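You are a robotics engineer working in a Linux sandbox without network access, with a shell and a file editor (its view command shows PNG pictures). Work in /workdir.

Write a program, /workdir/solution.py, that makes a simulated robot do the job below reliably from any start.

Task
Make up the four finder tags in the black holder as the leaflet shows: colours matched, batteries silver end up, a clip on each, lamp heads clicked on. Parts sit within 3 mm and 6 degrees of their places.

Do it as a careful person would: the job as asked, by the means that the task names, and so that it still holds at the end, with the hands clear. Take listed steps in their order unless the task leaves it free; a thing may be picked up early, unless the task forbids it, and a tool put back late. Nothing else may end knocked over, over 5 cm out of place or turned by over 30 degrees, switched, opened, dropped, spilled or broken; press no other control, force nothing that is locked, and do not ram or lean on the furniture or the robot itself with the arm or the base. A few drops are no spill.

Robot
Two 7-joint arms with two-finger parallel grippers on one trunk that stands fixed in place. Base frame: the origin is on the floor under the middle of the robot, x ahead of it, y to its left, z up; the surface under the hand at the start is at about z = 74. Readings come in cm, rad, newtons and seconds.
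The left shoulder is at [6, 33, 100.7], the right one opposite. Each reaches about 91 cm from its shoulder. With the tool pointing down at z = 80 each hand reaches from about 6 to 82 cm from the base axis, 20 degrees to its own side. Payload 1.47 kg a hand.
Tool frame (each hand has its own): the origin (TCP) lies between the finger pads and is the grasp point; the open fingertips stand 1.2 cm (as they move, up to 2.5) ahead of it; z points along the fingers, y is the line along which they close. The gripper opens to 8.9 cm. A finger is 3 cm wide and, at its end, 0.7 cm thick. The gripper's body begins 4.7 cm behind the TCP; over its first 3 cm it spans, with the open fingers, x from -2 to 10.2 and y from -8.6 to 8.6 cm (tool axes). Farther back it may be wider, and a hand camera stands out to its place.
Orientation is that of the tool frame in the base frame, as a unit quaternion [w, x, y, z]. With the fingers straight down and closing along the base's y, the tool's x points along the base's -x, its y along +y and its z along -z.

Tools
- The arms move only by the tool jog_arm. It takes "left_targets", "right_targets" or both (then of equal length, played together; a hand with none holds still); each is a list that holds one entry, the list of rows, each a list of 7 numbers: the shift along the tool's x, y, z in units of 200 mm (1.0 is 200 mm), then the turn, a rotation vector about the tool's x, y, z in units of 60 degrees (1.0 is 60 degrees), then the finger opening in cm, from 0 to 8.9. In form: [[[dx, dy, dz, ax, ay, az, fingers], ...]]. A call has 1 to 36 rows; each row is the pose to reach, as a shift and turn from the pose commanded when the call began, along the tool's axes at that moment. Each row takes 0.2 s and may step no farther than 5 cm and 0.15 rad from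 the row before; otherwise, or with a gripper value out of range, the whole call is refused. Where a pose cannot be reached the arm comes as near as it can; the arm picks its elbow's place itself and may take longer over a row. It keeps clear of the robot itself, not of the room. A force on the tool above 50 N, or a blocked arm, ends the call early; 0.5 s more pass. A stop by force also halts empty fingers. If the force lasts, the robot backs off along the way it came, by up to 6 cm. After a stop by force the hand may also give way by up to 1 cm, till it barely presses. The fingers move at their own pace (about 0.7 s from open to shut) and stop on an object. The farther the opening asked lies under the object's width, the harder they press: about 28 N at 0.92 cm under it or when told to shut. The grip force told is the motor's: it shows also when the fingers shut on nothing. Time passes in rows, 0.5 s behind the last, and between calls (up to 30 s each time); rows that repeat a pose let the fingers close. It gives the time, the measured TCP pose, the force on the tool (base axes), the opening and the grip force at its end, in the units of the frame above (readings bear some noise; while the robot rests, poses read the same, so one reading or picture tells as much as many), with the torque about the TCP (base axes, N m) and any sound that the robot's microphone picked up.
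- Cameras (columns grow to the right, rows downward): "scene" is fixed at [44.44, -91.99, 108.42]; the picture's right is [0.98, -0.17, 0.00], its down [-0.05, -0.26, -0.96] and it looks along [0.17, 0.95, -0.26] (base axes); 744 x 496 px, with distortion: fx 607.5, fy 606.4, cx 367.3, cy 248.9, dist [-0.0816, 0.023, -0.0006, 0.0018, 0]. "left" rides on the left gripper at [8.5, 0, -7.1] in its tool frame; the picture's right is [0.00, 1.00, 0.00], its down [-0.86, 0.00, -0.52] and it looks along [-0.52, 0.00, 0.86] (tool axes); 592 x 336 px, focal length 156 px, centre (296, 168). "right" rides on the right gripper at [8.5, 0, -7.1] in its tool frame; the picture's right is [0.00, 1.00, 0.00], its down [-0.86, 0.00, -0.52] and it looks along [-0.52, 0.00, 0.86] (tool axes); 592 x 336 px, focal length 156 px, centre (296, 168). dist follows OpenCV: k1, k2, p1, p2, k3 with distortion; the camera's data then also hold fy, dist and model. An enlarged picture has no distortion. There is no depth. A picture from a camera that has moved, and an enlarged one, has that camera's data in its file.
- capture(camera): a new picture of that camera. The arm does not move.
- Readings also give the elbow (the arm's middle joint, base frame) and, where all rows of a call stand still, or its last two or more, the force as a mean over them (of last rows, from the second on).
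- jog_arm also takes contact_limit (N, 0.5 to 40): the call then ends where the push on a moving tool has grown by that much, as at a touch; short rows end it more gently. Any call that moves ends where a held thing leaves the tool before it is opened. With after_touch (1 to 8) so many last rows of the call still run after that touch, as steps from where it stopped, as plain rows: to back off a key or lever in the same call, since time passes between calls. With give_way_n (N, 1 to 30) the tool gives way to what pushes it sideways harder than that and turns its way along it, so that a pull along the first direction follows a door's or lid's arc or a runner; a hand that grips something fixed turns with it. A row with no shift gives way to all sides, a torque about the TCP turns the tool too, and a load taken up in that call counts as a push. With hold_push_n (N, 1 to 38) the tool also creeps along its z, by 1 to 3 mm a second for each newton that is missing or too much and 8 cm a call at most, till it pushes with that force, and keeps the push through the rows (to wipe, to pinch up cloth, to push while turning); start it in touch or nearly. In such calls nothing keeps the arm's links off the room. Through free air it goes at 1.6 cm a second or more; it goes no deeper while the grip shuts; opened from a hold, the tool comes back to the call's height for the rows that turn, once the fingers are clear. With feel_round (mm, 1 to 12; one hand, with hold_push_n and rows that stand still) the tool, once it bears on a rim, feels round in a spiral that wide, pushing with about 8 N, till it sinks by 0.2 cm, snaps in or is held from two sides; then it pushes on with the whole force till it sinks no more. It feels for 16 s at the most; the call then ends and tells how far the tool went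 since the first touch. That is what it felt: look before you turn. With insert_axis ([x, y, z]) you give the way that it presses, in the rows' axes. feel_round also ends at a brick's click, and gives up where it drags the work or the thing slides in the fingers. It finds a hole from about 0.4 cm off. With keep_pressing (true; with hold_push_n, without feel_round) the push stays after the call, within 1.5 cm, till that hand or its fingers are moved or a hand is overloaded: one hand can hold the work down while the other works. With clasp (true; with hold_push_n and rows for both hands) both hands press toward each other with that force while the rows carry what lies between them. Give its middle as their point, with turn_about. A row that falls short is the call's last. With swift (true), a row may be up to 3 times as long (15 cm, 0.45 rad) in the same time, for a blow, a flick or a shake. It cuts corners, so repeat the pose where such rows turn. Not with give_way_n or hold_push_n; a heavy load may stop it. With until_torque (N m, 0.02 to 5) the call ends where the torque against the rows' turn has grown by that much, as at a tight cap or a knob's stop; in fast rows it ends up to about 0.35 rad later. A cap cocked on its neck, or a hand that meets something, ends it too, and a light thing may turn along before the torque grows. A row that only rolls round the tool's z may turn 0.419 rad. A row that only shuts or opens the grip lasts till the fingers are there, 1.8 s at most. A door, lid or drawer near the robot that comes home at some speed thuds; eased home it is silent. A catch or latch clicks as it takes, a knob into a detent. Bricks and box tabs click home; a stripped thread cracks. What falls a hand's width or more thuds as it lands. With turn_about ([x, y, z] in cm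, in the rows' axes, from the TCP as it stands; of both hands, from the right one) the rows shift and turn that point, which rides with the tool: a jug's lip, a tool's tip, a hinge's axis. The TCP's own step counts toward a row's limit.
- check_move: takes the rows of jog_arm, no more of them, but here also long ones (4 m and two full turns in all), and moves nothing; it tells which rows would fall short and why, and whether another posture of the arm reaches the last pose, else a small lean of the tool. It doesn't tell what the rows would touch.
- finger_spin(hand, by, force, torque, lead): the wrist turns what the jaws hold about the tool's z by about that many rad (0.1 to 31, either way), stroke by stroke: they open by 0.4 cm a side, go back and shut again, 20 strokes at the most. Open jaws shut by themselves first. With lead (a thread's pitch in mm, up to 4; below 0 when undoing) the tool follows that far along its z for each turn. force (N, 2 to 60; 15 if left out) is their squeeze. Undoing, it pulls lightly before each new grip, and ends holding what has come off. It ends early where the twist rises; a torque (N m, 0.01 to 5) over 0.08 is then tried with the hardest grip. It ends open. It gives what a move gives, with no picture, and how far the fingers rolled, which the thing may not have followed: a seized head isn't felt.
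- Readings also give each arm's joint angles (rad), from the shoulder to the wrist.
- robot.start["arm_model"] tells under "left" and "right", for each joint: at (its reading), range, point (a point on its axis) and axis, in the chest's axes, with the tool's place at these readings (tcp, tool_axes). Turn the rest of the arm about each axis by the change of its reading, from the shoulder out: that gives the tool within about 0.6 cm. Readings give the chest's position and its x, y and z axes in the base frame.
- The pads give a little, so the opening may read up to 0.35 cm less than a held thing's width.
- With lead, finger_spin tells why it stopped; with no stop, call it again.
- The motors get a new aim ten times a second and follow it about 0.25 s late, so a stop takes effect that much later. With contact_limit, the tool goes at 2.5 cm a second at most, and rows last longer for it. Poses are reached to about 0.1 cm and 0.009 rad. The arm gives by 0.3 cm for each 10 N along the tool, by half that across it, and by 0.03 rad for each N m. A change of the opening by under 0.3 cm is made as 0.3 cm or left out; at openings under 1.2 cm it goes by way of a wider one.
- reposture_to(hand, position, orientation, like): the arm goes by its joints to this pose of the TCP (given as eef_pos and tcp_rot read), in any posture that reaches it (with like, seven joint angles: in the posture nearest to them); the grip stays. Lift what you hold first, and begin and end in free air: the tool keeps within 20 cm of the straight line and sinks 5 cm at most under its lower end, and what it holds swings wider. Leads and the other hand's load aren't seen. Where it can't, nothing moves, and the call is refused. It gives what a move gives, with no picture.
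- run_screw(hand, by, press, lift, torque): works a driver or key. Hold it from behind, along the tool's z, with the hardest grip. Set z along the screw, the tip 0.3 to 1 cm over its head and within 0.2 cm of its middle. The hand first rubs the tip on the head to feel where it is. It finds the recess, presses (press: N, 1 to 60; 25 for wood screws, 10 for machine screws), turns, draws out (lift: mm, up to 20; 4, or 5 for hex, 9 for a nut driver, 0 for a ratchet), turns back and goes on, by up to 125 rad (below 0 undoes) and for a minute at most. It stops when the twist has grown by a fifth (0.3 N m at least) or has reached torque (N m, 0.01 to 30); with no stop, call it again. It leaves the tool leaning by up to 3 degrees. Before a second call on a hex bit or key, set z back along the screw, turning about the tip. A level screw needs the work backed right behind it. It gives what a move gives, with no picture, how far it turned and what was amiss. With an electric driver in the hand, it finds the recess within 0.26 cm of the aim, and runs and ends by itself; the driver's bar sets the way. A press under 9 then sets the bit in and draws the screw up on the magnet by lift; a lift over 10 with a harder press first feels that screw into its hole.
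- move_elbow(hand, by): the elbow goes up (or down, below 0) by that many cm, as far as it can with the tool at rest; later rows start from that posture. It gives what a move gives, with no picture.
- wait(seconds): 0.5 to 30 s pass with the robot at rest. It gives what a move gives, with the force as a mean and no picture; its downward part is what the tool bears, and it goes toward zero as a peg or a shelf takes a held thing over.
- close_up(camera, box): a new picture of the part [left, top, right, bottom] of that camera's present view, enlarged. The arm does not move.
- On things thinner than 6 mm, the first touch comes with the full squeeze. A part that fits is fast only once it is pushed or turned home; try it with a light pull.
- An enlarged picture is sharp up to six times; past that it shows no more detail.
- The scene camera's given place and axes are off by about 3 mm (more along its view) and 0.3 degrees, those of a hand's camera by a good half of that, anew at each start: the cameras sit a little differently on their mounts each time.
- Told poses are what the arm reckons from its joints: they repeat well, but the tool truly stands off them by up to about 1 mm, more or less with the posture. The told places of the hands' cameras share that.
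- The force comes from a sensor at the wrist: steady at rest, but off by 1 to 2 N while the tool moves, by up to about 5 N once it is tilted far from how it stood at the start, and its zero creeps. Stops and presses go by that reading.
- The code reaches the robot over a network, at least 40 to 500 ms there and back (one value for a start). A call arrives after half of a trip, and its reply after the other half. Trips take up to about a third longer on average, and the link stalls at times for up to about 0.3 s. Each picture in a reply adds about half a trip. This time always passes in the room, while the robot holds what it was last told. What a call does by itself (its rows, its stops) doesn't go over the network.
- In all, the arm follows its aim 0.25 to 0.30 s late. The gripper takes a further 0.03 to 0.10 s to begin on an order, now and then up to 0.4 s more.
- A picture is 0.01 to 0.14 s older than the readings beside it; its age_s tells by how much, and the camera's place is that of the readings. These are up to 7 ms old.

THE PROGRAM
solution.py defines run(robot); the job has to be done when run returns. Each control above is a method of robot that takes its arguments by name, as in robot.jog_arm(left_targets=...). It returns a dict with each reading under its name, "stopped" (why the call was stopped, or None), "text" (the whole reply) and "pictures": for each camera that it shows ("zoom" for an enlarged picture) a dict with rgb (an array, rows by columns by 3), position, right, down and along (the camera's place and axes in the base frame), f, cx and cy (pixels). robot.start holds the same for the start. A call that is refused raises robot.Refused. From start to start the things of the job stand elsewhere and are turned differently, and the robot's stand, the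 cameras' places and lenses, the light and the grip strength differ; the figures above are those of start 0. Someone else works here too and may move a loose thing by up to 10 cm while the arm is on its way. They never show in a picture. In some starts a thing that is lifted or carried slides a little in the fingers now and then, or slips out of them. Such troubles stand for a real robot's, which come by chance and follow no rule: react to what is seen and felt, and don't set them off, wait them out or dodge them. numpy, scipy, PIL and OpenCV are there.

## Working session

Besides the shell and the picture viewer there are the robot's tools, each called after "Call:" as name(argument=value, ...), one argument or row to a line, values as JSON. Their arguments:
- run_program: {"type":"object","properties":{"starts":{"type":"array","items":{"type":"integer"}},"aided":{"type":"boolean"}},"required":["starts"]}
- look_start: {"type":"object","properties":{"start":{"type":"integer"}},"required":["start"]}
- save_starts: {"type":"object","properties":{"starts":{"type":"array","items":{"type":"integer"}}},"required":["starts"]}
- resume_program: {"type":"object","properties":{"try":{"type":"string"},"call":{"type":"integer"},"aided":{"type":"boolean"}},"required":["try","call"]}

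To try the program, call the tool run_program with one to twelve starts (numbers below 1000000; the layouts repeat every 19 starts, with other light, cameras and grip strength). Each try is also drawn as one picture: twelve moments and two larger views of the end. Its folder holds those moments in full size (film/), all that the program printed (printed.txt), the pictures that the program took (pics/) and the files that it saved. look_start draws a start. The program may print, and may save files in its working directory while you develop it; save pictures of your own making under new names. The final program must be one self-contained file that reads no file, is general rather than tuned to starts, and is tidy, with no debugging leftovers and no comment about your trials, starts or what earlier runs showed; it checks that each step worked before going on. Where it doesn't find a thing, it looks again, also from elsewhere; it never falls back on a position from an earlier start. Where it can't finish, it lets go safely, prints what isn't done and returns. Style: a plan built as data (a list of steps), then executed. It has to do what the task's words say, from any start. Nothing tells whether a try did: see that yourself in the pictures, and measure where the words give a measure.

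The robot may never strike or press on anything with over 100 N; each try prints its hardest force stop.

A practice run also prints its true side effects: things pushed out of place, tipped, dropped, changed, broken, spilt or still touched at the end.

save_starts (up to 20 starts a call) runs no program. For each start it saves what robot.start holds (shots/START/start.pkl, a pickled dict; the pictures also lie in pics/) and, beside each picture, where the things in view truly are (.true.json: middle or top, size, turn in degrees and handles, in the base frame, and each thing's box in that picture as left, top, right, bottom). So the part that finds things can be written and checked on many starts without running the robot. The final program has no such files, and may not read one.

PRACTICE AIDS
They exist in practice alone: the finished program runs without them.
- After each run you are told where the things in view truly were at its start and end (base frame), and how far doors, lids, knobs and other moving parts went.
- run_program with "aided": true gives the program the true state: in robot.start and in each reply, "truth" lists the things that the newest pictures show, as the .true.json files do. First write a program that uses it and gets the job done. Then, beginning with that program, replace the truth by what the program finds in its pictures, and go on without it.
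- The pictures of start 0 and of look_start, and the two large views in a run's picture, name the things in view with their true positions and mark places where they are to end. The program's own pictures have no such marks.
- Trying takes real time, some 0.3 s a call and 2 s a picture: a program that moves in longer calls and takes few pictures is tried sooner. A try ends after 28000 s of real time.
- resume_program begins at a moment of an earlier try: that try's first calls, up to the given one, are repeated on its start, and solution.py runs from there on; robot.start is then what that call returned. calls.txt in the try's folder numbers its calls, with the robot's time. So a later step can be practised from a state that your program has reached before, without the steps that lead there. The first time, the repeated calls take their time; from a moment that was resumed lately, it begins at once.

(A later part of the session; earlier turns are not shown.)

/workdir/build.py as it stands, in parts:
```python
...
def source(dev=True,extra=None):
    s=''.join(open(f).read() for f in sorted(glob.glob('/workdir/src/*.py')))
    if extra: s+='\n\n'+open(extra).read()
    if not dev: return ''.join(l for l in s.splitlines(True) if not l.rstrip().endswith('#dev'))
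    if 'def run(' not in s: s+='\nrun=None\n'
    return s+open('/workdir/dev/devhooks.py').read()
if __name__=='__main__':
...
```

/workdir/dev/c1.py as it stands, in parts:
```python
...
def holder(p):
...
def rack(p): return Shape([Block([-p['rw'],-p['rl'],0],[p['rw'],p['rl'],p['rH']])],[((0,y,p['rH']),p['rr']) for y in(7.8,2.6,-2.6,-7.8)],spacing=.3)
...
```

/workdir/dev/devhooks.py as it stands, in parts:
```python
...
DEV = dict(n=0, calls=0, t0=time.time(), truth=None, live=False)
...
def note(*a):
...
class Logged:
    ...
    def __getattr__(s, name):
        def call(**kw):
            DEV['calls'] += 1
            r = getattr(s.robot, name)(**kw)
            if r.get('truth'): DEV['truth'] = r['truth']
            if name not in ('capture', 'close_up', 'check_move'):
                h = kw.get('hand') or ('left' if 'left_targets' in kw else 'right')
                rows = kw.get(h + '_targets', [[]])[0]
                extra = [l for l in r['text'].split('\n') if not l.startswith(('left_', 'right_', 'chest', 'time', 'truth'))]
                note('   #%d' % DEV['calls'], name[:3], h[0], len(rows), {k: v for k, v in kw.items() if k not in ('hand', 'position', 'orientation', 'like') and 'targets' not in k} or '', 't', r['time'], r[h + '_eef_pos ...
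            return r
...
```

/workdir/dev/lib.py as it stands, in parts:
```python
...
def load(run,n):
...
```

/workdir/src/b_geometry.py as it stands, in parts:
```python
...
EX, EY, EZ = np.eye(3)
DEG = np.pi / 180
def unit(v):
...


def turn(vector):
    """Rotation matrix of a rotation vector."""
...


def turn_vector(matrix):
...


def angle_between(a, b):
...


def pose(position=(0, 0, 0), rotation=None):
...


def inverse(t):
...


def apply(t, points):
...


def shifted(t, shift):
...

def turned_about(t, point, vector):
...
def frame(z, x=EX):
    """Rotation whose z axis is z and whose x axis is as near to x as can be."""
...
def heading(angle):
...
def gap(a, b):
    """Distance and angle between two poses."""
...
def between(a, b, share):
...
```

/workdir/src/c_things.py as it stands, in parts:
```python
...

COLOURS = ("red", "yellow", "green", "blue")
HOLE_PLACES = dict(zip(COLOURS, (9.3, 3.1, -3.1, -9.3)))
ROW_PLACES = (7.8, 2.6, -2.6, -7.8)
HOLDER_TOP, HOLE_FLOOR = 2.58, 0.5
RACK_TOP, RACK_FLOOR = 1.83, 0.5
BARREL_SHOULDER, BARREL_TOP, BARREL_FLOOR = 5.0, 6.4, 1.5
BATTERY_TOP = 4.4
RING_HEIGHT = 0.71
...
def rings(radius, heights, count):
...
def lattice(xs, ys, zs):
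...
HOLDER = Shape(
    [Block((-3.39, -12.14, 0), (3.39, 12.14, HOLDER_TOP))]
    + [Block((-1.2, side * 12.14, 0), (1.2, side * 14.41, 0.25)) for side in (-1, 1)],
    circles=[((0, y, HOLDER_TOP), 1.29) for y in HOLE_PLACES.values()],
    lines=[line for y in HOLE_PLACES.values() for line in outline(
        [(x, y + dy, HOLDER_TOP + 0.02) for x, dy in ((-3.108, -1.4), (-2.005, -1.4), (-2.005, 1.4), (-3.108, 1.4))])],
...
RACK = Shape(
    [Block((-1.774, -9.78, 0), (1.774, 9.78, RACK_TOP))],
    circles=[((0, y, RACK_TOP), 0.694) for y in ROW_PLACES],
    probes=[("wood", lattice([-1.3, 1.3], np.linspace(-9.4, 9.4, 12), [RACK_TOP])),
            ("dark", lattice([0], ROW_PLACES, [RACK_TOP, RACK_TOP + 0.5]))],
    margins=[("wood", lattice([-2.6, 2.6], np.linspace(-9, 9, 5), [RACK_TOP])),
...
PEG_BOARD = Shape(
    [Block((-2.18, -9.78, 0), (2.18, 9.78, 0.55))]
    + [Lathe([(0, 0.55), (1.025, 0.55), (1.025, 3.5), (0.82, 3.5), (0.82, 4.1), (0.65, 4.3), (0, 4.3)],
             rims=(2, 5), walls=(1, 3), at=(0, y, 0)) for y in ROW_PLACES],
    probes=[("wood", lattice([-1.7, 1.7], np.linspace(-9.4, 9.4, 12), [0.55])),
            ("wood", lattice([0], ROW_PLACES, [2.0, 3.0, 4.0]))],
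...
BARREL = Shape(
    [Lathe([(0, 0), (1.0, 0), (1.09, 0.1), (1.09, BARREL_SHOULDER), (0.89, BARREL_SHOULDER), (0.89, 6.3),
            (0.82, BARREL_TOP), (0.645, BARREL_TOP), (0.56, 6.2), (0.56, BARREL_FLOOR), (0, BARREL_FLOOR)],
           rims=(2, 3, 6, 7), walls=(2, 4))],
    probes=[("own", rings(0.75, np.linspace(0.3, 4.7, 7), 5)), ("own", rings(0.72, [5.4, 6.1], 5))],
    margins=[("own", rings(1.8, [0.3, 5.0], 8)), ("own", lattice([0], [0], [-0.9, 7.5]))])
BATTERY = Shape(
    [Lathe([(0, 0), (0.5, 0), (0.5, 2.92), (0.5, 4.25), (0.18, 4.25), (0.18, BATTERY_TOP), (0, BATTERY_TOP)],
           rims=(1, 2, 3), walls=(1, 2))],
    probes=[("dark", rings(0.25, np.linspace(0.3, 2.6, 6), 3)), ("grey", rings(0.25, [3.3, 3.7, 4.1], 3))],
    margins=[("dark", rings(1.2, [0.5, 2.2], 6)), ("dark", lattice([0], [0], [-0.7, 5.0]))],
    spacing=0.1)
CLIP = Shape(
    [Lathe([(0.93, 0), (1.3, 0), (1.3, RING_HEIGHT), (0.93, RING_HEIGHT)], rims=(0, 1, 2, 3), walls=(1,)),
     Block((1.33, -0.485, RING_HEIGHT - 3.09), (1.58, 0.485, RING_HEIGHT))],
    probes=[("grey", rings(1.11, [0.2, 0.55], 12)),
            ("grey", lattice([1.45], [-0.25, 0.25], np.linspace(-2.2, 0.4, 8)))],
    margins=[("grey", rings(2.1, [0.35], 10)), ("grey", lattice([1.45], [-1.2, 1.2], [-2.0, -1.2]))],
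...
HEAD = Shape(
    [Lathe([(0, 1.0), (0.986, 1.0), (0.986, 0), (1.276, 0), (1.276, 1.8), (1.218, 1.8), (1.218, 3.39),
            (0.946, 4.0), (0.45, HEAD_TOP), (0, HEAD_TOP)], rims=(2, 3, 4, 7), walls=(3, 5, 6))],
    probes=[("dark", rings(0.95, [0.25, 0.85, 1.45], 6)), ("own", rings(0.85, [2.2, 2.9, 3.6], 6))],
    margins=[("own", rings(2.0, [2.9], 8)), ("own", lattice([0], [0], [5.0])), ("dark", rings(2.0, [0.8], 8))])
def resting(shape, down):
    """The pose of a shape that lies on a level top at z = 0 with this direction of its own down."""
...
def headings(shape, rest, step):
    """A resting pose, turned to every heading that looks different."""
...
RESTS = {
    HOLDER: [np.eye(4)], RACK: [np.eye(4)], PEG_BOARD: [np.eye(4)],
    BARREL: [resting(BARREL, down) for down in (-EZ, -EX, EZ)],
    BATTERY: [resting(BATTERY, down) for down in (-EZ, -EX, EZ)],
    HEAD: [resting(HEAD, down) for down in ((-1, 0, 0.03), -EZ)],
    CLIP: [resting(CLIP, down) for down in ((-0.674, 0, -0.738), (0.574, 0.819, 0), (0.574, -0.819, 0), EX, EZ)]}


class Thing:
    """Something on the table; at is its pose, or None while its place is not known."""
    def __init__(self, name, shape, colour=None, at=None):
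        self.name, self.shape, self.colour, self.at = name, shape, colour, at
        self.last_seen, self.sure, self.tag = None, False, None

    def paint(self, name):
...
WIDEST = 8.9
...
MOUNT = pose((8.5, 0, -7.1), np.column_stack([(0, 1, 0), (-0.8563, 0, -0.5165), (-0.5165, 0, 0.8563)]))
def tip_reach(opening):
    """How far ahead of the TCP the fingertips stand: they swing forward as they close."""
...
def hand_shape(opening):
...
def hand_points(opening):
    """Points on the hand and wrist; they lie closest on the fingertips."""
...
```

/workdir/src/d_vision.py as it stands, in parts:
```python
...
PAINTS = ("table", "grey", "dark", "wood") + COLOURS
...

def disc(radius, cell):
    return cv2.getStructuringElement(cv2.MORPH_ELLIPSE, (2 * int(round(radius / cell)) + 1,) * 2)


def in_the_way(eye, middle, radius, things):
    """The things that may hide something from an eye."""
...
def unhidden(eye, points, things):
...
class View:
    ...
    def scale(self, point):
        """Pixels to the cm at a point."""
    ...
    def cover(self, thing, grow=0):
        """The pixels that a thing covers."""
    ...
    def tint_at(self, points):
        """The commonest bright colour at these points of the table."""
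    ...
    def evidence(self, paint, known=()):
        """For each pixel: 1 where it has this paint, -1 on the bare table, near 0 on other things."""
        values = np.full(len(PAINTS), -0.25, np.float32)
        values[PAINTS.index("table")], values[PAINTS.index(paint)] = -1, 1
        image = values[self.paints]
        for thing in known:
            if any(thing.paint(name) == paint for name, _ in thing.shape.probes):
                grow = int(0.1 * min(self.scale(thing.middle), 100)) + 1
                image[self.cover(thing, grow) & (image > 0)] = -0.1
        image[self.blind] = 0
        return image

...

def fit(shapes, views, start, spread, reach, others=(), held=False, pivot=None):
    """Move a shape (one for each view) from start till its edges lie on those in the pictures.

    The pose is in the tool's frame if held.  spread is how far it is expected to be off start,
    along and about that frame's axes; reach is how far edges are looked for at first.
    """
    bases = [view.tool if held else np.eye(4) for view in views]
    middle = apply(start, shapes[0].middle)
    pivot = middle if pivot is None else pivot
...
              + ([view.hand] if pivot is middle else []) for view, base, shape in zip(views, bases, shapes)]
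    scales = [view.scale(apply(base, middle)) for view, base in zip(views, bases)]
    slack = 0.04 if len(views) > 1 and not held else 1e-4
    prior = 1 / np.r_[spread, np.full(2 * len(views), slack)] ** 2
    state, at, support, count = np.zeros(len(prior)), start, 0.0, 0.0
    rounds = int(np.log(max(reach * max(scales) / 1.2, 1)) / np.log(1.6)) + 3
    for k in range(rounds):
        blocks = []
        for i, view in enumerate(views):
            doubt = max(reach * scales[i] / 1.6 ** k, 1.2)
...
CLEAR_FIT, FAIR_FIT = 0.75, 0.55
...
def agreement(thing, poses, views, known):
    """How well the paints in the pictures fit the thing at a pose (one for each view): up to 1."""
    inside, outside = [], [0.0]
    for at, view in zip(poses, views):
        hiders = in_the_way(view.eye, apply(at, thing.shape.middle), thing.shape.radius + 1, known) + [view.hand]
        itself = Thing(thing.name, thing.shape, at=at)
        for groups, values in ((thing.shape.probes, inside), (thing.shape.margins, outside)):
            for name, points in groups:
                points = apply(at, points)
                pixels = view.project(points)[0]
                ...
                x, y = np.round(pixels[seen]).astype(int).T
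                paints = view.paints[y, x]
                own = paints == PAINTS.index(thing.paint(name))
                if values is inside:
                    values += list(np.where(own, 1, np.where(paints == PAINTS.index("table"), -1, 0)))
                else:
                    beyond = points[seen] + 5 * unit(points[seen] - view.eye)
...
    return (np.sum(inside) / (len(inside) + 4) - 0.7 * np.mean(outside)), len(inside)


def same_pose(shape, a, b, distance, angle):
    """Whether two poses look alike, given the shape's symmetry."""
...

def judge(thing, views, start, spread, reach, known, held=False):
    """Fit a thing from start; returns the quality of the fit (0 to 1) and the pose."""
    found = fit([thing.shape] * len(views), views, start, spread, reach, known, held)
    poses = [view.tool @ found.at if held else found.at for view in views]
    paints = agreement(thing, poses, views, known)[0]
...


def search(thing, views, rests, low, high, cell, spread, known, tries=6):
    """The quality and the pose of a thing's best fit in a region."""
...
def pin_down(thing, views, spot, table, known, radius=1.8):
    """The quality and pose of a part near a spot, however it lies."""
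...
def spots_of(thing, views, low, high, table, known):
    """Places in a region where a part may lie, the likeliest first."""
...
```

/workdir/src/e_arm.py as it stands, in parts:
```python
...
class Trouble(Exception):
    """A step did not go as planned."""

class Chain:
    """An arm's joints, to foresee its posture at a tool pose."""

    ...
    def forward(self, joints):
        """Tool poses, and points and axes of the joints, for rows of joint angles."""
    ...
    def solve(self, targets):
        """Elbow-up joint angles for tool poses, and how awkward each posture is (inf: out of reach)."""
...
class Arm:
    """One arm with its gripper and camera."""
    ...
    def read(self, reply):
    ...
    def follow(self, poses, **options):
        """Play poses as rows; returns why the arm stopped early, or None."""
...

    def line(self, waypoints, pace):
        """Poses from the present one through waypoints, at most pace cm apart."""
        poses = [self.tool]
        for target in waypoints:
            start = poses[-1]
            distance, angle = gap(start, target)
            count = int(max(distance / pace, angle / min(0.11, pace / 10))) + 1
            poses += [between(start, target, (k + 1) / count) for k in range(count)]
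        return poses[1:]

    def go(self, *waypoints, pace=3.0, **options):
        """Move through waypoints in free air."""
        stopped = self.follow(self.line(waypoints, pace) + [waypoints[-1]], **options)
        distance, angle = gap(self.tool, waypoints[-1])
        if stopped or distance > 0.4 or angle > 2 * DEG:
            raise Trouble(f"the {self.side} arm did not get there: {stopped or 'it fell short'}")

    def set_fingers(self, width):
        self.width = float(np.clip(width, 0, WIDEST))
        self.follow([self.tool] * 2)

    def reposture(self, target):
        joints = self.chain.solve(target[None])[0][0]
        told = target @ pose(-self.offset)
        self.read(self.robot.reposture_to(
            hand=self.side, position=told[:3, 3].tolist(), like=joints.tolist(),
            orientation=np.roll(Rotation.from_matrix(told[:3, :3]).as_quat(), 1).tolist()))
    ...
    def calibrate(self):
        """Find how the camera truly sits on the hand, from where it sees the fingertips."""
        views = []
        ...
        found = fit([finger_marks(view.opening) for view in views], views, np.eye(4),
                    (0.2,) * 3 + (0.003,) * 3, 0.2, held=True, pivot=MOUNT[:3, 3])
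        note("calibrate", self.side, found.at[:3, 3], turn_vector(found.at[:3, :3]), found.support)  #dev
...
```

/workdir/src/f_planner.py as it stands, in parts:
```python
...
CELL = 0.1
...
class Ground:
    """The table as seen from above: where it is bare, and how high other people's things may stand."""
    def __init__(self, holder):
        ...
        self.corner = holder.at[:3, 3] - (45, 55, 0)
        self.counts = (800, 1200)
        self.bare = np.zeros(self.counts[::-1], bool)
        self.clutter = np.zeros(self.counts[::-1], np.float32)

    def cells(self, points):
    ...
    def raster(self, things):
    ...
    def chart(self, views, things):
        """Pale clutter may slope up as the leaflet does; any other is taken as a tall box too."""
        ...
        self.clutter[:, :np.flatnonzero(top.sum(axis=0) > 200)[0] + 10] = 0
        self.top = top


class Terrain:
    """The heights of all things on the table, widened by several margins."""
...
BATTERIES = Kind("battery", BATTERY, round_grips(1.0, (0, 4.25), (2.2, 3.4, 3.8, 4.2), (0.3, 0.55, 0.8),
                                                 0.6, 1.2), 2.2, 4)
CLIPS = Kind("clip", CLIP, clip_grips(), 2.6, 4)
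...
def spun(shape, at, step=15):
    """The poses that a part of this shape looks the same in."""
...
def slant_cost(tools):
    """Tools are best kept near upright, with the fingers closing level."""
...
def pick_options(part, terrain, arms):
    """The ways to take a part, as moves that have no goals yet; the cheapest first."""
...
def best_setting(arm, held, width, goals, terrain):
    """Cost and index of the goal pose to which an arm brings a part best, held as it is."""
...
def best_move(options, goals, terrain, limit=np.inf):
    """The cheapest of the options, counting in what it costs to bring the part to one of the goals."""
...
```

```bash
cd /workdir && python - <<'E'
s=open('src/d_vision.py').read()
s=s.replace('''        values = np.full(len(PAINTS), -0.25, np.float32)
        values[PAINTS.index("table")], values[PAINTS.index(paint)] = -1, 1
        image = values[self.paints]
        for thing in known:
            if any(thing.paint(name) == paint for name, _ in thing.shape.probes):
                grow = int(0.1 * min(self.scale(thing.middle), 100)) + 1
                image[self.cover(thing, grow) & (image > 0)] = -0.1
''','''        image = paint_values(paint, -0.25)[self.paints]
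        for thing in known:
            own = [PAINTS.index(thing.paint(name)) for name, _ in thing.shape.probes]
            if np.any(paint_values(paint, 0)[own] > 0):
                grow = int(0.1 * min(self.scale(thing.middle), 100)) + 1
                image[self.cover(thing, grow) & np.isin(self.paints, own)] = -0.1
''')
s=s.replace('''def disc(radius''','''def paint_values(paint, other):
    """What each paint in a picture says for this one; grey and dark pass for each other in shade and sheen."""
    values = {"table": -1, **({"grey": 0.3, "dark": 0.5} if paint in ("grey", "dark") else {}), paint: 1}
    return np.array([values.get(name, other) for name in PAINTS], np.float32)


def disc(radius''')
s=s.replace('''                paints = view.paints[y, x]
                own = paints == PAINTS.index(thing.paint(name))
                if values is inside:
                    values += list(np.where(own, 1, np.where(paints == PAINTS.index("table"), -1, 0)))
                else:
                    beyond = points[seen] + 5 * unit(points[seen] - view.eye)
                    values += list(own[unhidden(view.eye, beyond, [itself] + hiders)])''','''                said = paint_values(thing.paint(name), 0)[view.paints[y, x]]
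                if values is outside:
                    beyond = points[seen] + 5 * unit(points[seen] - view.eye)
                    said = said[unhidden(view.eye, beyond, [itself] + hiders)] == 1
                values += list(said)''')
s=s.replace('''    pivot = middle if pivot is None else pivot
    hiders = [in_the_way(view.eye, apply(base, middle), shape.radius + reach, others)
              + ([view.hand] if pivot is middle else []) for view, base, shape in zip(views, bases, shapes)]''','''    pivot = middle if pivot is None else pivot
    hiders = [[] if others is None else
              in_the_way(view.eye, apply(base, middle), shapes[0].radius + reach, others) + [view.hand]
              for view, base in zip(views, bases)]''').replace("reach, others=(), held=False, pivot=None):","reach, others, held=False, pivot=None):")
s=s.replace("along and about that frame's axes; reach is how far edges are looked for at first.\n","along and about that frame's axes; reach is how far edges are looked for at first.\n    The hand and the others may hide it; with others None nothing does.\n")
s=s.replace("def judge(thing, views, start, spread, reach, known, held=False):","def judge(thing, views, start, spread, reach, known, held=False, pivot=None):").replace("reach, known, held)\n","reach, known, held, pivot)\n")
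open('src/d_vision.py','w').write(s)
s=open('src/e_arm.py').read()
s=s.replace("0.2, held=True, pivot","0.2, None, held=True, pivot")
open('src/e_arm.py','w').write(s)
s=open('src/c_things.py').read()
s=s.replace('''    CLIP: [resting(CLIP, down) for down in ((-0.674, 0, -0.738), (0.574, 0.819, 0), (0.574, -0.819, 0), EX, EZ)]}''','''    CLIP: [resting(CLIP, down)
           for down in ((-0.674, 0, -0.738), -EZ, (0.574, 0.819, 0), (0.574, -0.819, 0), EX, EZ)]}''')
s=s.replace('''    HOLDER: [np.eye(4)], RACK: [np.eye(4)], PEG_BOARD: [np.eye(4)],
''','')
open('src/c_things.py','w').write(s)
E
cat > src/g_bench.py <<'E'


# ---------------------------------------------------------------- knowing the table and moving over it

SURVEY_SPOTS = ((0, 26), (-16, 26), (0, 3), (-16, 3), (-16, -20), (0, -20))
Load = namedtuple("Load", "part at width")


def box_round(point, radius):
    return point + radius * lattice(*[(-1, 1)] * 3) * 0.8


class Bench:
    """The two arms, and what is known of the things on the table."""

    def __init__(self, robot):
        self.robot = robot
        self.arms = [Arm(robot, side) for side in ("left", "right")]
        self.arm = self.load = self.ground = None
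        self.holder, self.rack = Thing("holder", HOLDER), Thing("battery rack", RACK)
        self.fixtures = [self.holder, self.rack, Thing("peg board", PEG_BOARD)]
        self.parts = [Thing(f"{colour} {kind.name}", kind.shape, colour)
                      for kind in (BARRELS, HEADS) for colour in COLOURS]
        self.parts += [Thing(kind.name, kind.shape) for kind in (BATTERIES, CLIPS) for _ in COLOURS]

    def things(self, *without):
        return [thing for thing in self.fixtures + self.parts if thing.at is not None and thing not in without]

    def terrain(self, *without):
        return Terrain(self.ground, self.things(*without))

    def lose(self, part):
        note("lost", part.name)  #dev
        if part.at is not None:
            part.last_seen = part.middle
        part.at, part.sure, part.tag = None, False, None

    # ---- moving

    def park(self, arm):
        side = 1 if arm.side == "left" else -1
        arm.reposture(pose((25, 55 * side, 102), frame(-EZ)))

    def rise(self):
        """Straight up, till the hand may swing about freely."""
        arm = self.arm
        lift = max(self.terrain().lift(arm.tool[None], self.carried())[0] + 6,
                   self.ground.level + 16 - apply(arm.tool, self.carried())[:, 2].min())
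        if lift > 0.5:
            arm.go(shifted(arm.tool, lift * EZ), pace=4.0, loosely=True)

    def use(self, arm):
        """Only one arm is over the table at a time."""
        if arm is not self.arm:
            if self.arm:
                self.rise()
                self.park(self.arm)
            self.arm = arm

    def carried(self):
        """Points on the hand and on what it holds, in the tool's frame."""
        points = hand_points(round(max(self.arm.opening, self.arm.width), 1))
        return np.vstack([points, apply(self.load.at, self.load.part.shape.points)]) if self.load else points

    def travel(self, target):
        """Up, across at the lowest safe height, and down to the target."""
        arm, points = self.arm, self.carried()
        joints = arm.chain.solve(np.array([arm.tool, shifted(target, 3 * EZ)]))[0]
        distance, angle = gap(arm.tool, target)
        swing = np.abs(joints[1] - joints[0])
        count = int(max(distance / 2.5, swing.max() / 0.15)) + 2
        shares = np.linspace(0, 1, count)
        route = arm.chain.forward(joints[0] + np.outer(shares, joints[1] - joints[0]))[0]
        for k, share in enumerate(shares):
            straight = between(arm.tool, target, share)
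            route[k] = straight if swing[6] < 1.5 or k in (0, count - 1) else pose(straight[:3, 3], route[k, :3, :3])
        level = np.max(route[:, 2, 3] + self.terrain().lift(route, points))
        askew = abs(arm.joints[2]) > 0.5 or swing[0] > 0.45 or abs(joints[1, 6]) > 2.2
        if askew and not self.load and distance > 3:
            self.swing_to(target, level)
            return
        route[:, 2, 3] = np.maximum(route[:, 2, 3], level)
        try:
            arm.go(*route, target, pace=2.5 if self.load else 4.0)
        except FellShort:
            self.swing_to(target, level)

    def swing_to(self, target, level):
        """Get to the target in the usual posture, by way of free air."""
        self.rise()
        low = apply(target, self.carried())[:, 2].min()
        lift = max(level + 5 - target[2, 3], self.ground.level + 16 - low, 0)
        for back in (0, 4, 8, 12):
            above = shifted(target, lift * EZ - back * unit((target[:3, 3] - self.arm.chain.points[0]) * (1, 1, 0)))
            if np.isfinite(self.arm.chain.solve(above[None])[1][0]):
                break
        self.arm.reposture(above)
        self.arm.go(shifted(target, max(level - target[2, 3], 0) * EZ), target, pace=4.0)

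    # ---- looking

    def viewpoint(self, point, distance, slants, target=None, unlike=None):
        """An arm and its tool pose for a look at a point, from a direction unlike a given one."""
        lines = [np.sin(slant) * heading(angle) - np.cos(slant) * EZ for slant in np.array(slants) * DEG
                 for angle in (np.arange(0, 360, 30) * DEG if slant else [0])]
        others = self.things(target)
        tools, costs = [], []
        for line in lines:
            eye = point - distance * line
            cost = 2 * abs(angle_between(line, -EZ) - slants[0] * DEG)
            if target:
                hiders = in_the_way(eye, point, target.shape.radius, others)
                cost += 6 * (1 - unhidden(eye, target.points[::23], hiders).mean())
            if unlike is not None:
                cost += 8 * max(40 * DEG - angle_between(line, unlike), 0)
            for roll, lean in itertools.product(np.arange(-90, 91, 30) * DEG, (8 * DEG, 24 * DEG)):
                rotation = frame(line, heading(roll)) @ turn(EY * lean)
                tools.append(pose(eye - rotation @ MOUNT[:3, 3], rotation))
                costs.append(cost + 0.8 * abs(roll) + 0.5 * lean)
        tools, costs = np.array(tools), np.array(costs)
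        points = hand_points(WIDEST)[::3]
        costs += slant_cost(tools) + 20 * np.maximum(self.terrain().lift(tools, points), 0)
        costs += 20 * np.maximum(self.ground.level + 7.5 - tools[:, 2, 3] - 2.5 * tools[:, 2, 2], 0)
        totals = np.array([costs + arm.chain.solve(tools)[1] + 1.5 * (arm is not self.arm) for arm in self.arms])
        side, best = np.unravel_index(totals.argmin(), totals.shape)
        if totals[side, best] > 25:
            raise Trouble("there is no place to look from")
        return self.arms[side], tools[best]

    def look_from(self, arm, tool):
        self.use(arm)
        self.travel(tool)
        if not arm.calibrated:
            arm.calibrate()
            arm.tint = arm.view().tint_at(apply(self.holder.at, lattice(np.arange(-20, 4, 0.5), range(-20, 21), [0])))

    def look_down(self, point, size):
        """A view of a stretch of the table from high above."""
        self.look_from(*self.viewpoint(point, 30, (0, 12, 24)))
        return self.arm.view(point + lattice([-size[0], size[0]], [-size[1], size[1]], [0]))

    def close_views(self, point, radius, target=None, slants=(25, 12, 38, 0)):
        """Two enlarged views of a place, from different sides."""
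        views = []
        for _ in range(2):
            unlike = unit(point - views[0].eye) if views else None
            self.look_from(*self.viewpoint(point, 19.5, slants, target, unlike))
            views.append(self.arm.view(box_round(point, radius)))
        return views

    def inspect(self, part):
        """Look closely at how a loose part lies; returns whether it is there."""
        spot = part.middle
        views = self.close_views(spot, part.shape.radius + 1.5, part)
        quality, at = pin_down(part, views, spot, self.ground.level, self.things(part))
        note("inspect", part.name, quality, at)  #dev
        if quality > FAIR_FIT:
            part.at, part.sure = at, True
        else:
            self.lose(part)
        return part.at is not None

    def find(self, part, views, low, high):
        """Search a region for a part, and look closely where the views leave a doubt."""
        known, level, found = self.things(), self.ground.level, []
        for spot in spots_of(part, views, low, high, level, known):
            if self.ground.clutter[self.ground.cells(spot)] < 2 and len(found) < 7:
                found.append(pin_down(part, views, spot, level, known))
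                if found[-1][0] > CLEAR_FIT:
                    break
        note("find", part.name, np.array([q for q, _ in found]))  #dev
        for quality, at in sorted(found, key=lambda item: -item[0])[:3]:
            if quality > 0.35 and part.at is None:
                part.at = at
                if quality < 0.68:
                    self.inspect(part)

    def find_holder(self):
        level = START_LEVEL
        low, high = (25, -55, level), (95, 55, level)
        rests = headings(HOLDER, np.eye(4), 5 * DEG)
        views = [arm.first_view for arm in self.arms]
        for arm, y in zip(self.arms[::-1] * 2 + [None], (-5, 10, -30, 35, None)):
            quality, at = search(self.holder, views, rests, low, high, 0.6, (1, 1, 0.3, 0.01, 0.01, 0.5), [])
            note("holder", quality, at)  #dev
            if quality > FAIR_FIT:
                self.holder.at = pose(np.r_[at[:2, 3], level], frame(EZ, at[:3, 0]))
                return
            if arm:
                arm.reposture(pose((45, y, level + 28), frame(-EZ) @ turn(EY * 25 * DEG)))
                views = [arm.view()]
                self.park(arm)
        raise Trouble("the holder is not to be seen")

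    def survey(self):
        """Look over the whole table; keep what still lies as known, and search for the rest."""
        spots = apply(self.holder.at, [(x, y, 0) for x, y in SURVEY_SPOTS])
        views, wide = [], []
        for spot, (x, _) in zip(spots, SURVEY_SPOTS):
            views.append(self.look_down(spot, (14, 25)))
            if x == 0 and not self.ground.charted:
                wide.append(self.arm.view())
        low, high = spots.min(axis=0) - (14, 14, 0), spots.max(axis=0) + (16, 22, 0)
        if not self.ground.charted:
            self.find_fixtures(views, low, high)
            self.ground.chart(views + wide, self.things())
        for part in self.parts:
            if part.at is not None and not part.tag and self.is_gone(part, views):
                self.lose(part)
        self.find_racked_batteries(views)
        for part in self.parts:
            if part.at is None:
                self.find(part, views, low, high)
        if wide:
            self.ground.chart(views + wide, self.things())

    def find_fixtures(self, views, low, high):
        self.holder.at = judge(self.holder, views, self.holder.at, (1, 1, 0.5, 0.001, 0.001, 0.5), 0.4, [])[1]
        self.ground = Ground(self.holder)
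        low[2] = high[2] = self.ground.level
        for fixture in self.fixtures[1:]:
            quality, at = search(fixture, views, headings(fixture.shape, np.eye(4), 5 * DEG)[:36], low, high, 0.5,
                                 (1, 1, 0.05, 0.002, 0.002, 0.5), self.things(), tries=3)
            note(fixture.name, quality, at)  #dev
            fixture.at = at if quality > FAIR_FIT else None

    def find_racked_batteries(self, views):
        for y in ROW_PLACES if self.rack.at is not None else ():
            place = self.rack.at @ pose((0, y, RACK_FLOOR))
            batteries = [part for part in self.parts if part.shape is BATTERY]
            missing = [part for part in batteries if part.at is None]
            if missing and all(part.at is None or gap(part.at, place)[0] > 1 for part in batteries):
                flipped = place @ pose(BATTERY_TOP * EZ, turn(EX * np.pi))
                quality, at = max((judge(missing[0], views, start, (0.1, 0.1, 0.05, 0.04, 0.04, 1), 0.15, self.things())
                                   for start in (place, flipped)), key=lambda item: item[0])
                note("racked", quality, at)  #dev
                missing[0].at = at if quality > 0.4 else None

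    def is_gone(self, part, views):
        """Whether the views show something else where a part should be."""
        views = [view for view in views if view.scale(part.middle) > 6]
        paints, count = agreement(part, [part.at] * len(views), views, self.things(part))
        if count > 12 and paints < 0.3: note("  weak", part.name, paints, count)  #dev
        return count > 12 and paints < (0.1 if part.colour else -0.25)

    def review(self):
        """Check in a wide view that the loose parts round the hand still lie where they did."""
        view = self.arm.view()
        gone = [part for part in self.parts if part.at is not None and not part.tag and self.is_gone(part, [view])]
        for part in gone:
            self.lose(part)
        if gone:
            raise Trouble(f"the {gone[0].name} has been moved")

    def find_lost(self):
        """Look for the parts that have gone, first round where they were and then everywhere."""
        for part in self.parts:
            if part.at is None and part.last_seen is not None:
                spot, part.last_seen = np.r_[part.last_seen[:2], self.ground.level], None
                views = [self.look_down(spot + shift, (15, 22)) for shift in ((-3, -7, 0), (-3, 7, 0))]
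                for other in self.parts:
                    if other.at is not None and not other.tag and self.is_gone(other, views):
                        self.lose(other)
                self.find_racked_batteries(views)
                if part.at is None:
                    self.find(part, views, spot - (15, 20, 0), spot + (15, 20, 0))
                if part.at is None:
                    self.survey()
E
cat > src/h_job.py <<'E'


# ---------------------------------------------------------------- the job

HOVER = 4.5
SEATED = (0.15, 0.15, 0.06, 0.02, 0.02, 0.15)
Step = namedtuple("Step", "action kind colour", defaults=(None, None))


class Job(Bench):
    """Taking parts and fitting them."""

    def fitted(self, kind, colour):
        return next((part for part in self.parts if part.shape is kind.shape and part.tag == colour), None)

    def seat(self, kind, colour):
        """The thing that takes a part, and the part's final pose in that thing's frame."""
        if kind is BARRELS:
            return self.holder, pose((0, HOLE_PLACES[colour], HOLE_FLOOR))
        barrel = self.fitted(BARRELS, colour)
        if kind is CLIPS:
            return barrel, pose(BARREL_SHOULDER * EZ, turn(EZ * np.pi))
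        return barrel, pose((BARREL_FLOOR if kind is BATTERIES else BARREL_SHOULDER + RING_HEIGHT) * EZ)

    def release_pose(self, kind, colour):
        """Where a part is let go; a battery slides the last stretch down its barrel."""
        base, place = self.seat(kind, colour)
        return base.at @ (pose((BARREL_TOP - kind.entry) * EZ) if kind is BATTERIES else place)

    def setting_terrain(self, part, colour):
        """The fingers stay outside a clip or head, and so outside the barrel under it."""
        inner = [self.fitted(BARRELS, colour), self.fitted(BATTERIES, colour)] if part.shape in (CLIP, HEAD) else []
        return self.terrain(part, *inner)

    # ---- choosing

    def options(self, part, *without):
        arms = {arm: 0.5 * (arm is not self.arm) for arm in self.arms}
        return pick_options(part, self.terrain(part, *without), arms)

    def free_places(self, part):
        """Handy poses in which to put a part down on a free stretch of the table."""
        ground = self.ground
        free = ground.bare & (ground.raster(self.things(part)) == 0)
        room = cv2.distanceTransform(free.astype(np.uint8), cv2.DIST_L2, 5)[::10, ::10] * CELL
        spots = ground.corner + np.dstack([*np.meshgrid(*map(np.arange, room.shape[::-1])), 0 * room])
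        front = apply(self.holder.at, (-18, 0, 0))
        scores = np.minimum(room, 6) - 0.04 * np.linalg.norm(spots - front, axis=2)
        places = []
        for _ in range(3):
            spot = spots[np.unravel_index(scores.argmax(), scores.shape)]
            scores[np.linalg.norm(spots - spot, axis=2) < 9] = -9
            for rest in RESTS[part.shape][:2]:
                for at in headings(part.shape, rest, 30 * DEG):
                    if at[0, 2] >= 0.45 * np.hypot(*at[:2, 2]) - 1e-6 and (abs(at[2, 2]) < 0.99 or at[0, 0] < 0.1
                                                                          or part.shape is not CLIP):
                        places.append(spun(part.shape, shifted(at, spot + 0.05 * EZ), 30))
        return np.concatenate(places)

    def choose(self, kind, colour, patient):
        """The next move for a step, and whether it fits the part or only puts one aside."""
        goals = spun(kind.shape, self.release_pose(kind, colour))
        parts = [part for part in self.parts if part.shape is kind.shape and part.at is not None and not part.tag
                 and part.colour in (None, colour)]
        if not parts:
            self.survey()
            raise Trouble(f"no {kind.name} for the {colour} tag is to be seen")
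        parts.sort(key=lambda part: gap(part.at, goals[0])[0] - 100 * part.sure)
        best, options = None, {}
        for part in parts:
            options[part] = self.options(part)
            best = best_move(options[part], goals, self.setting_terrain(part, colour), best.cost if best else np.inf) or best
            if best and best.cost < EASY:
                return best, True
        note("  not easy", best and best.cost, [len(o) and round(o[0].cost, 1) for o in options.values()])  #dev
        if patient:
            raise Later()
        aside = None
        for part in parts:
            if part.asides < 3:
                limit = min(best.cost - 4 if best else np.inf, aside.cost if aside else np.inf)
                aside = best_move(options[part], self.free_places(part), self.terrain(part), limit) or aside
        if not (aside or best) or (aside or best).cost > HARD:
            aside = self.clear_round(parts, (aside or best).cost if aside or best else np.inf) or aside
        if not (aside or best):
            raise Trouble(f"there is no way to take a {kind.name} for the {colour} tag")
        return (aside, False) if aside else (best, True)

    def clear_round(self, parts, limit):
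        """A move that takes away a loose part which is in the way of one of these."""
        for part in parts:
            near = [other for other in self.parts if other.at is not None and other is not part and not other.tag
                    and other.shape is not BATTERY and np.linalg.norm(other.middle - part.middle) < 8]
            freed = self.options(part, *near)
            if near and freed and freed[0].cost < limit - 2:
                for other in sorted(near, key=lambda other: np.linalg.norm(other.middle - part.middle)):
                    move = best_move(self.options(other), self.free_places(other), self.terrain(other), limit)
                    if move and other.asides < 3:
                        return move
        return None

    # ---- taking

    def track(self, part, tool):
        """Check a part's pose from where the hand is; returns the tool pose that goes with it."""
        view = self.arm.view(box_round(part.middle, part.shape.radius + 0.6))
        quality, at = judge(part, [view], part.at, (0.3, 0.3, 0.06, 0.025, 0.025, 0.2), 0.2, self.things(part))
        note("track", part.name, quality, np.array(part.last), apply(at, part.shape.middle) - part.middle, gap(at, part.at)[1] / DEG)  #dev
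        if quality < 0.45 or not same_pose(part.shape, at, part.at, 0.6, 12 * DEG):
            part.doubted = True
            raise Trouble(f"the {part.name} does not lie as it did")
        moved = at @ inverse(part.at) @ tool
        part.at = at
        return shifted(moved, max(tool[2, 3] - 0.03 - moved[2, 3], 0) * EZ)

    def pick(self, move):
        arm, part, width = move.arm, move.part, move.grip.width
        self.use(arm)
        arm.width = width + move.slack
        self.travel(shifted(move.tool, HOVER * EZ))
        self.review()
        tool = self.track(part, move.tool)
        arm.go(shifted(tool, (HOVER - 0.5) * EZ))
        arm.follow(arm.line([shifted(tool, 0.6 * EZ)], 0.5) + arm.line_from(shifted(tool, 0.6 * EZ), [tool], 0.2),
                   contact_limit=6)
        if gap(arm.tool, tool)[0] > 0.3:
            part.doubted = True
            raise Trouble(f"the fingers met something beside the {part.name}")
        tool = self.track(part, tool)
        aside = (tool[:3, 3] - arm.tool[:3, 3]) @ tool[:3, 1]
        if abs(aside) > 0.06:
            arm.go(shifted(arm.tool, aside * tool[:3, 1]), pace=0.3)
        arm.set_fingers(width - SQUEEZE)
        held = inverse(arm.tool) @ part.at
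        held = shifted(held, (apply(move.grip.part, part.shape.middle) - apply(held, part.shape.middle))[1] * EY)
        self.lose(part)
        self.load = Load(part, held, width)
        if not width - 0.6 < arm.opening < width + 0.3:
            self.let_go()
            raise Trouble(f"the fingers did not close on the {part.name} as they should")

    def measure_load(self, view):
        """How the held part sits in the fingers now."""
        part, at, width = self.load
        others, spread = self.things(), (0.12, 0.05, 0.12, 0.03, 0.05, 0.04)
        quality, found = judge(part, [view], at, spread, 0.2, others, held=True)
        if quality < CLEAR_FIT - 0.1 or not same_pose(part.shape, at, found, 0.2, 3 * DEG):
            centre = np.array([0, 0, tip_reach(width) - 0.8])
            starts = [found] + [shifted(turned_about(at, centre, EY * angle * DEG), shift)
                                for angle in (0, -15, 15, -35, 35, -60, 60) for shift in (0, 0.6 * EZ, 0.6 * EX, -0.6 * EX)]
            for start in starts:
                result = judge(part, [view], start, (0.5, 0.08, 0.5, 0.08, 0.3, 0.15), 0.25, others, held=True)
                quality, found = max((quality, found), result, key=lambda item: item[0])
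                if quality > CLEAR_FIT:
                    break
        note("load", part.name, quality, np.array(part.last), apply(found, part.shape.middle) - apply(at, part.shape.middle), turn_vector(found[:3, :3] @ at[:3, :3].T) / DEG)  #dev
        if quality < 0.45:
            raise Trouble(f"the {part.name} is not to be seen in the fingers")
        self.load = Load(part, found, width)

    def load_box(self):
        part, at, _ = self.load
        return box_round(apply(self.arm.tool @ at, part.shape.middle), part.shape.radius + 0.2)

    def let_go(self):
        """Open the fingers a little and go straight up."""
        arm, (part, at, width) = self.arm, self.load
        part.at, self.load = arm.tool @ at, None
        arm.set_fingers(max(width, arm.opening) + 0.8)
        arm.go(shifted(arm.tool, 1.5 * EZ), shifted(arm.tool, 5.5 * EZ), pace=1.2, loosely=True)

    # ---- putting

    def put_aside(self, goals):
        arm, part = self.arm, self.load.part
        cost, index = best_setting(arm, self.load.at, self.load.width, goals, self.terrain())
        if not np.isfinite(cost):
            raise Trouble(f"there is no way to put the {part.name} down")
        self.travel(shifted(goals[index] @ inverse(self.load.at), 2.5 * EZ))
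        self.measure_load(arm.view(self.load_box()))
        tool = goals[index] @ inverse(self.load.at)
        tool = shifted(tool, max(self.ground.level + 0.2 - apply(tool, hand_points(round(arm.opening, 1)))[:, 2].min(), 0) * EZ)
        arm.go(shifted(tool, 1.0 * EZ), pace=1.0)
        arm.follow(arm.line([tool], 0.15), contact_limit=4)
        self.let_go()
        part.asides += 1
        part.doubted = True

    def stand_off(self, tool, base, point, terrain):
        """A tool pose near the given one, from which the camera sees past the hand to a point on the base."""
        part, at, width = self.load
        ring = point + rings(1.1, [0], 12)
        poses = np.array([shifted(tool, up * EZ - back * tool[:3, 2] + side * tool[:3, 1])
                          for up, back, side in itertools.product((0, 2), (0, 3, 5, 7), (0, -4, 4))])
        poses[:, 2, 3] += np.maximum(terrain.lift(poses, self.carried()), 0)
        costs = self.arm.chain.solve(poses)[1] + 0.15 * np.linalg.norm(poses[:, :3, 3] - tool[:3, 3], axis=1)
        for k, at_tool in enumerate(poses):
            eye = (at_tool @ self.arm.mount)[:3, 3]
            hiders = [Thing("hand", hand_shape(round(width, 1)), at=at_tool), Thing("load", part.shape, at=at_tool @ at)]
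            hiders += in_the_way(eye, point, 1.5, self.things(base))
            costs[k] += 5 * (1 - unhidden(eye, np.vstack([ring, ring - 1.2 * EZ]), hiders).mean())
        return poses[costs.argmin()]

    def measure_base(self, base, view):
        """Where the holder or a barrel stands, as this camera sees it from here."""
        part, at, _ = self.load
        others = self.things(base, self.holder) + [Thing("load", part.shape, at=view.tool @ at)]
        quality, found = judge(base, [view], base.at, SEATED[:3] + (0.002, 0.002, 0.003) if base is self.holder
                               else SEATED, 0.15, others + [self.holder] * (base is not self.holder))
        note("base", base.name, quality, np.array(base.last), apply(found, base.shape.middle) - base.middle, found[:3, 2] / DEG)  #dev
        if quality < 0.45 or gap(found, base.at)[0] > 0.6:
            raise Trouble(f"the {base.name} is not where it was")
        base.at = found if base is self.holder else pose(found[:3, 3], frame(found[:3, 2], self.holder.at[:3, 0]))

    def insert(self, kind, colour):
        arm, part = self.arm, self.load.part
        base = self.seat(kind, colour)[0]
        terrain = self.setting_terrain(part, colour)

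        def aim():
            goals = spun(kind.shape, self.release_pose(kind, colour))
            cost, index = best_setting(arm, self.load.at, self.load.width, goals, terrain)
            note("  setting", cost, index)  #dev
            if not np.isfinite(cost):
                raise Trouble(f"the {part.name} can't be fitted as it is held")
            return goals[index]

        goal = aim()
        mouth = apply(goal, kind.entry * EZ) if kind is BARRELS else apply(base.at, BARREL_TOP * EZ)
        self.travel(self.stand_off(shifted(goal @ inverse(self.load.at), (kind.entry + 1) * EZ), base, mouth, self.terrain()))
        view = arm.view(np.vstack([self.load_box(), box_round(mouth - EZ, 3.0)]))
        self.measure_load(view)
        self.measure_base(base, view)
        goal = aim()
        axis = goal[:3, 2]
        self.travel(shifted(goal @ inverse(self.load.at), (kind.entry + 0.9) * axis))
        self.measure_load(arm.view(self.load_box()))
        tool = goal @ inverse(self.load.at)
        start = shifted(tool, (kind.entry + 0.3) * axis)
        arm.go(start, pace=0.4)
        if gap(arm.tool, start)[0] > 0.03:
            arm.go(start, pace=0.4)
        note("  start error", arm.tool[:3, 3] - start[:3, 3], gap(arm.tool, start)[1] / DEG)  #dev
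        beyond = 0 if kind is BATTERIES else 0.3
        arm.follow(arm.line([shifted(tool, -beyond * axis)], 0.15), contact_limit=4)
        short = (arm.tool[:3, 3] - tool[:3, 3]) @ axis
        note("  short", short, arm.tool[:3, 3] - tool[:3, 3], arm.force)  #dev
        if short > 0.3 or kind is HEADS:
            arm.follow([arm.tool] * 10, hold_push_n=max(kind.push, 6), insert_axis=(-axis @ arm.tool[:3, :3]).tolist(),
                       **({"feel_round": 3} if short > 0.55 else {}))
            short = (arm.tool[:3, 3] - tool[:3, 3]) @ axis
            note("  short after push", short, arm.tool[:3, 3] - tool[:3, 3], arm.force)  #dev
        if short > 0.4:
            raise Trouble(f"the {part.name} did not go home")
        self.let_go()
        part.tag = colour
        self.verify(kind, colour)

    def verify(self, kind, colour):
        part = self.fitted(kind, colour)
        base, place = self.seat(kind, colour)
        part.at = base.at @ place
        view = self.arm.view(box_round(part.middle, part.shape.radius + 1))
        quality, at = judge(part, [view], part.at, (0.15, 0.15, 0.5, 0.03, 0.03, 0.2), 0.2, self.things(part))
        note("verify", part.name, quality, np.array(part.last), at[:3, 3] - part.at[:3, 3], turn_vector(at[:3, :3] @ part.at[:3, :3].T) / DEG)  #dev
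        note("   truth", [t for t in DEV["truth"] or () if np.hypot(*(t["centre"] - part.at[:3, 3])[:2]) < 1.2 and t["name"].endswith(kind.name)])  #dev

    # ---- the steps

    def recover(self):
        """After trouble: free the hand, and learn how things lie now."""
        arm = self.arm
        if self.load:
            part, at, width = self.load
            if arm.opening < width - 0.6 or "left the tool" in (arm.stopped or ""):
                part.last_seen, self.load = apply(arm.tool @ at, part.shape.middle), None
                arm.set_fingers(width + 0.8)
            else:
                arm.go(shifted(arm.tool, 3 * EZ), pace=0.5, loosely=True)
                self.put_aside(self.free_places(part))

    def settle(self):
        for part in self.parts:
            if part.doubted and part.at is not None and not part.tag:
                self.inspect(part)
            part.doubted = False
        self.find_lost()

    def fit_part(self, kind, colour, patient):
        for _ in range(8):
            if self.fitted(kind, colour):
                return
            try:
                self.recover()
                self.settle()
                move, fits = self.choose(kind, colour, patient)
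                if move.part.shape is CLIP and not move.part.sure:
                    self.inspect(move.part)
                    continue
                note("MOVE", colour, move.part.name, move.arm.side, "fit" if fits else "aside", move.cost, move.tool, "lean", np.degrees(np.arctan2(move.grip.part[0, 2], -move.grip.part[2, 2])), move.slack)  #dev
                self.pick(move)
                if fits:
                    self.insert(kind, colour)
                else:
                    self.put_aside(move.goals)
            except (Trouble, self.robot.Refused) as trouble:
                note("TROUBLE", trouble)  #dev
                print("  ", trouble)  #dev

    def prepare(self):
        for arm in self.arms:
            self.park(arm)
        self.find_holder()
        self.ground = Ground(self.holder)
        self.survey()


def run(robot):
    job = Job(robot)
    job.prepare()
    for kind in (BARRELS, BATTERIES, CLIPS, HEADS):
        for patient in (True, False):
            for colour in COLOURS:
                try:
                    job.fit_part(kind, colour, patient)
                except Later:
                    pass
    job.rise()
E
python - <<'E'
s=open('src/h_job.py').read()
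s=s.replace("HOVER = 4.5\n","HOVER, SQUEEZE = 4.5, 0.95\nEASY, HARD = 5.0, 9.0\n").replace('''class Job(Bench):''','''class Later(Exception):
    """A step is best left till others have made room."""


class Job(Bench):''')
open('src/h_job.py','w').write(s)
s=open('src/c_things.py').read()
s=s.replace("self.last_seen, self.sure, self.tag = None, False, None","self.last_seen = self.tag = None\n        self.sure = self.doubted = False\n        self.asides = 0").replace('COLOURS = ("red"','START_LEVEL = 74.0\nCOLOURS = ("red"')
open('src/c_things.py','w').write(s)
s=open('src/f_planner.py').read()
s=s.replace("        self.counts = (800, 1200)\n","        self.counts, self.charted = (800, 1200), False\n").replace("        self.top = top\n","        self.charted = True\n")
open('src/f_planner.py','w').write(s)
s=open('src/e_arm.py').read()
a=s.index('    def line(self'); b=s.index('    def set_fingers')
s=s[:a]+'''    def line(self, waypoints, pace):
        return self.line_from(self.tool, waypoints, pace)

    @staticmethod
    def line_from(start, waypoints, pace):
        """Poses from start through waypoints, at most pace cm apart."""
        stops = [start, *waypoints]
        gaps = np.array([gap(a, b) for a, b in zip(stops, stops[1:])])
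        ends = np.cumsum(np.maximum(gaps[:, 0] / pace, gaps[:, 1] / min(0.11, pace / 10)) + 1e-6)
        poses = []
        for way in np.linspace(0, ends[-1], int(ends[-1]) + 2)[1:]:
            k = min(np.searchsorted(ends, way), len(ends) - 1)
            begun = ends[k - 1] if k else 0
            poses.append(between(stops[k], stops[k + 1], (way - begun) / (ends[k] - begun)))
        return poses

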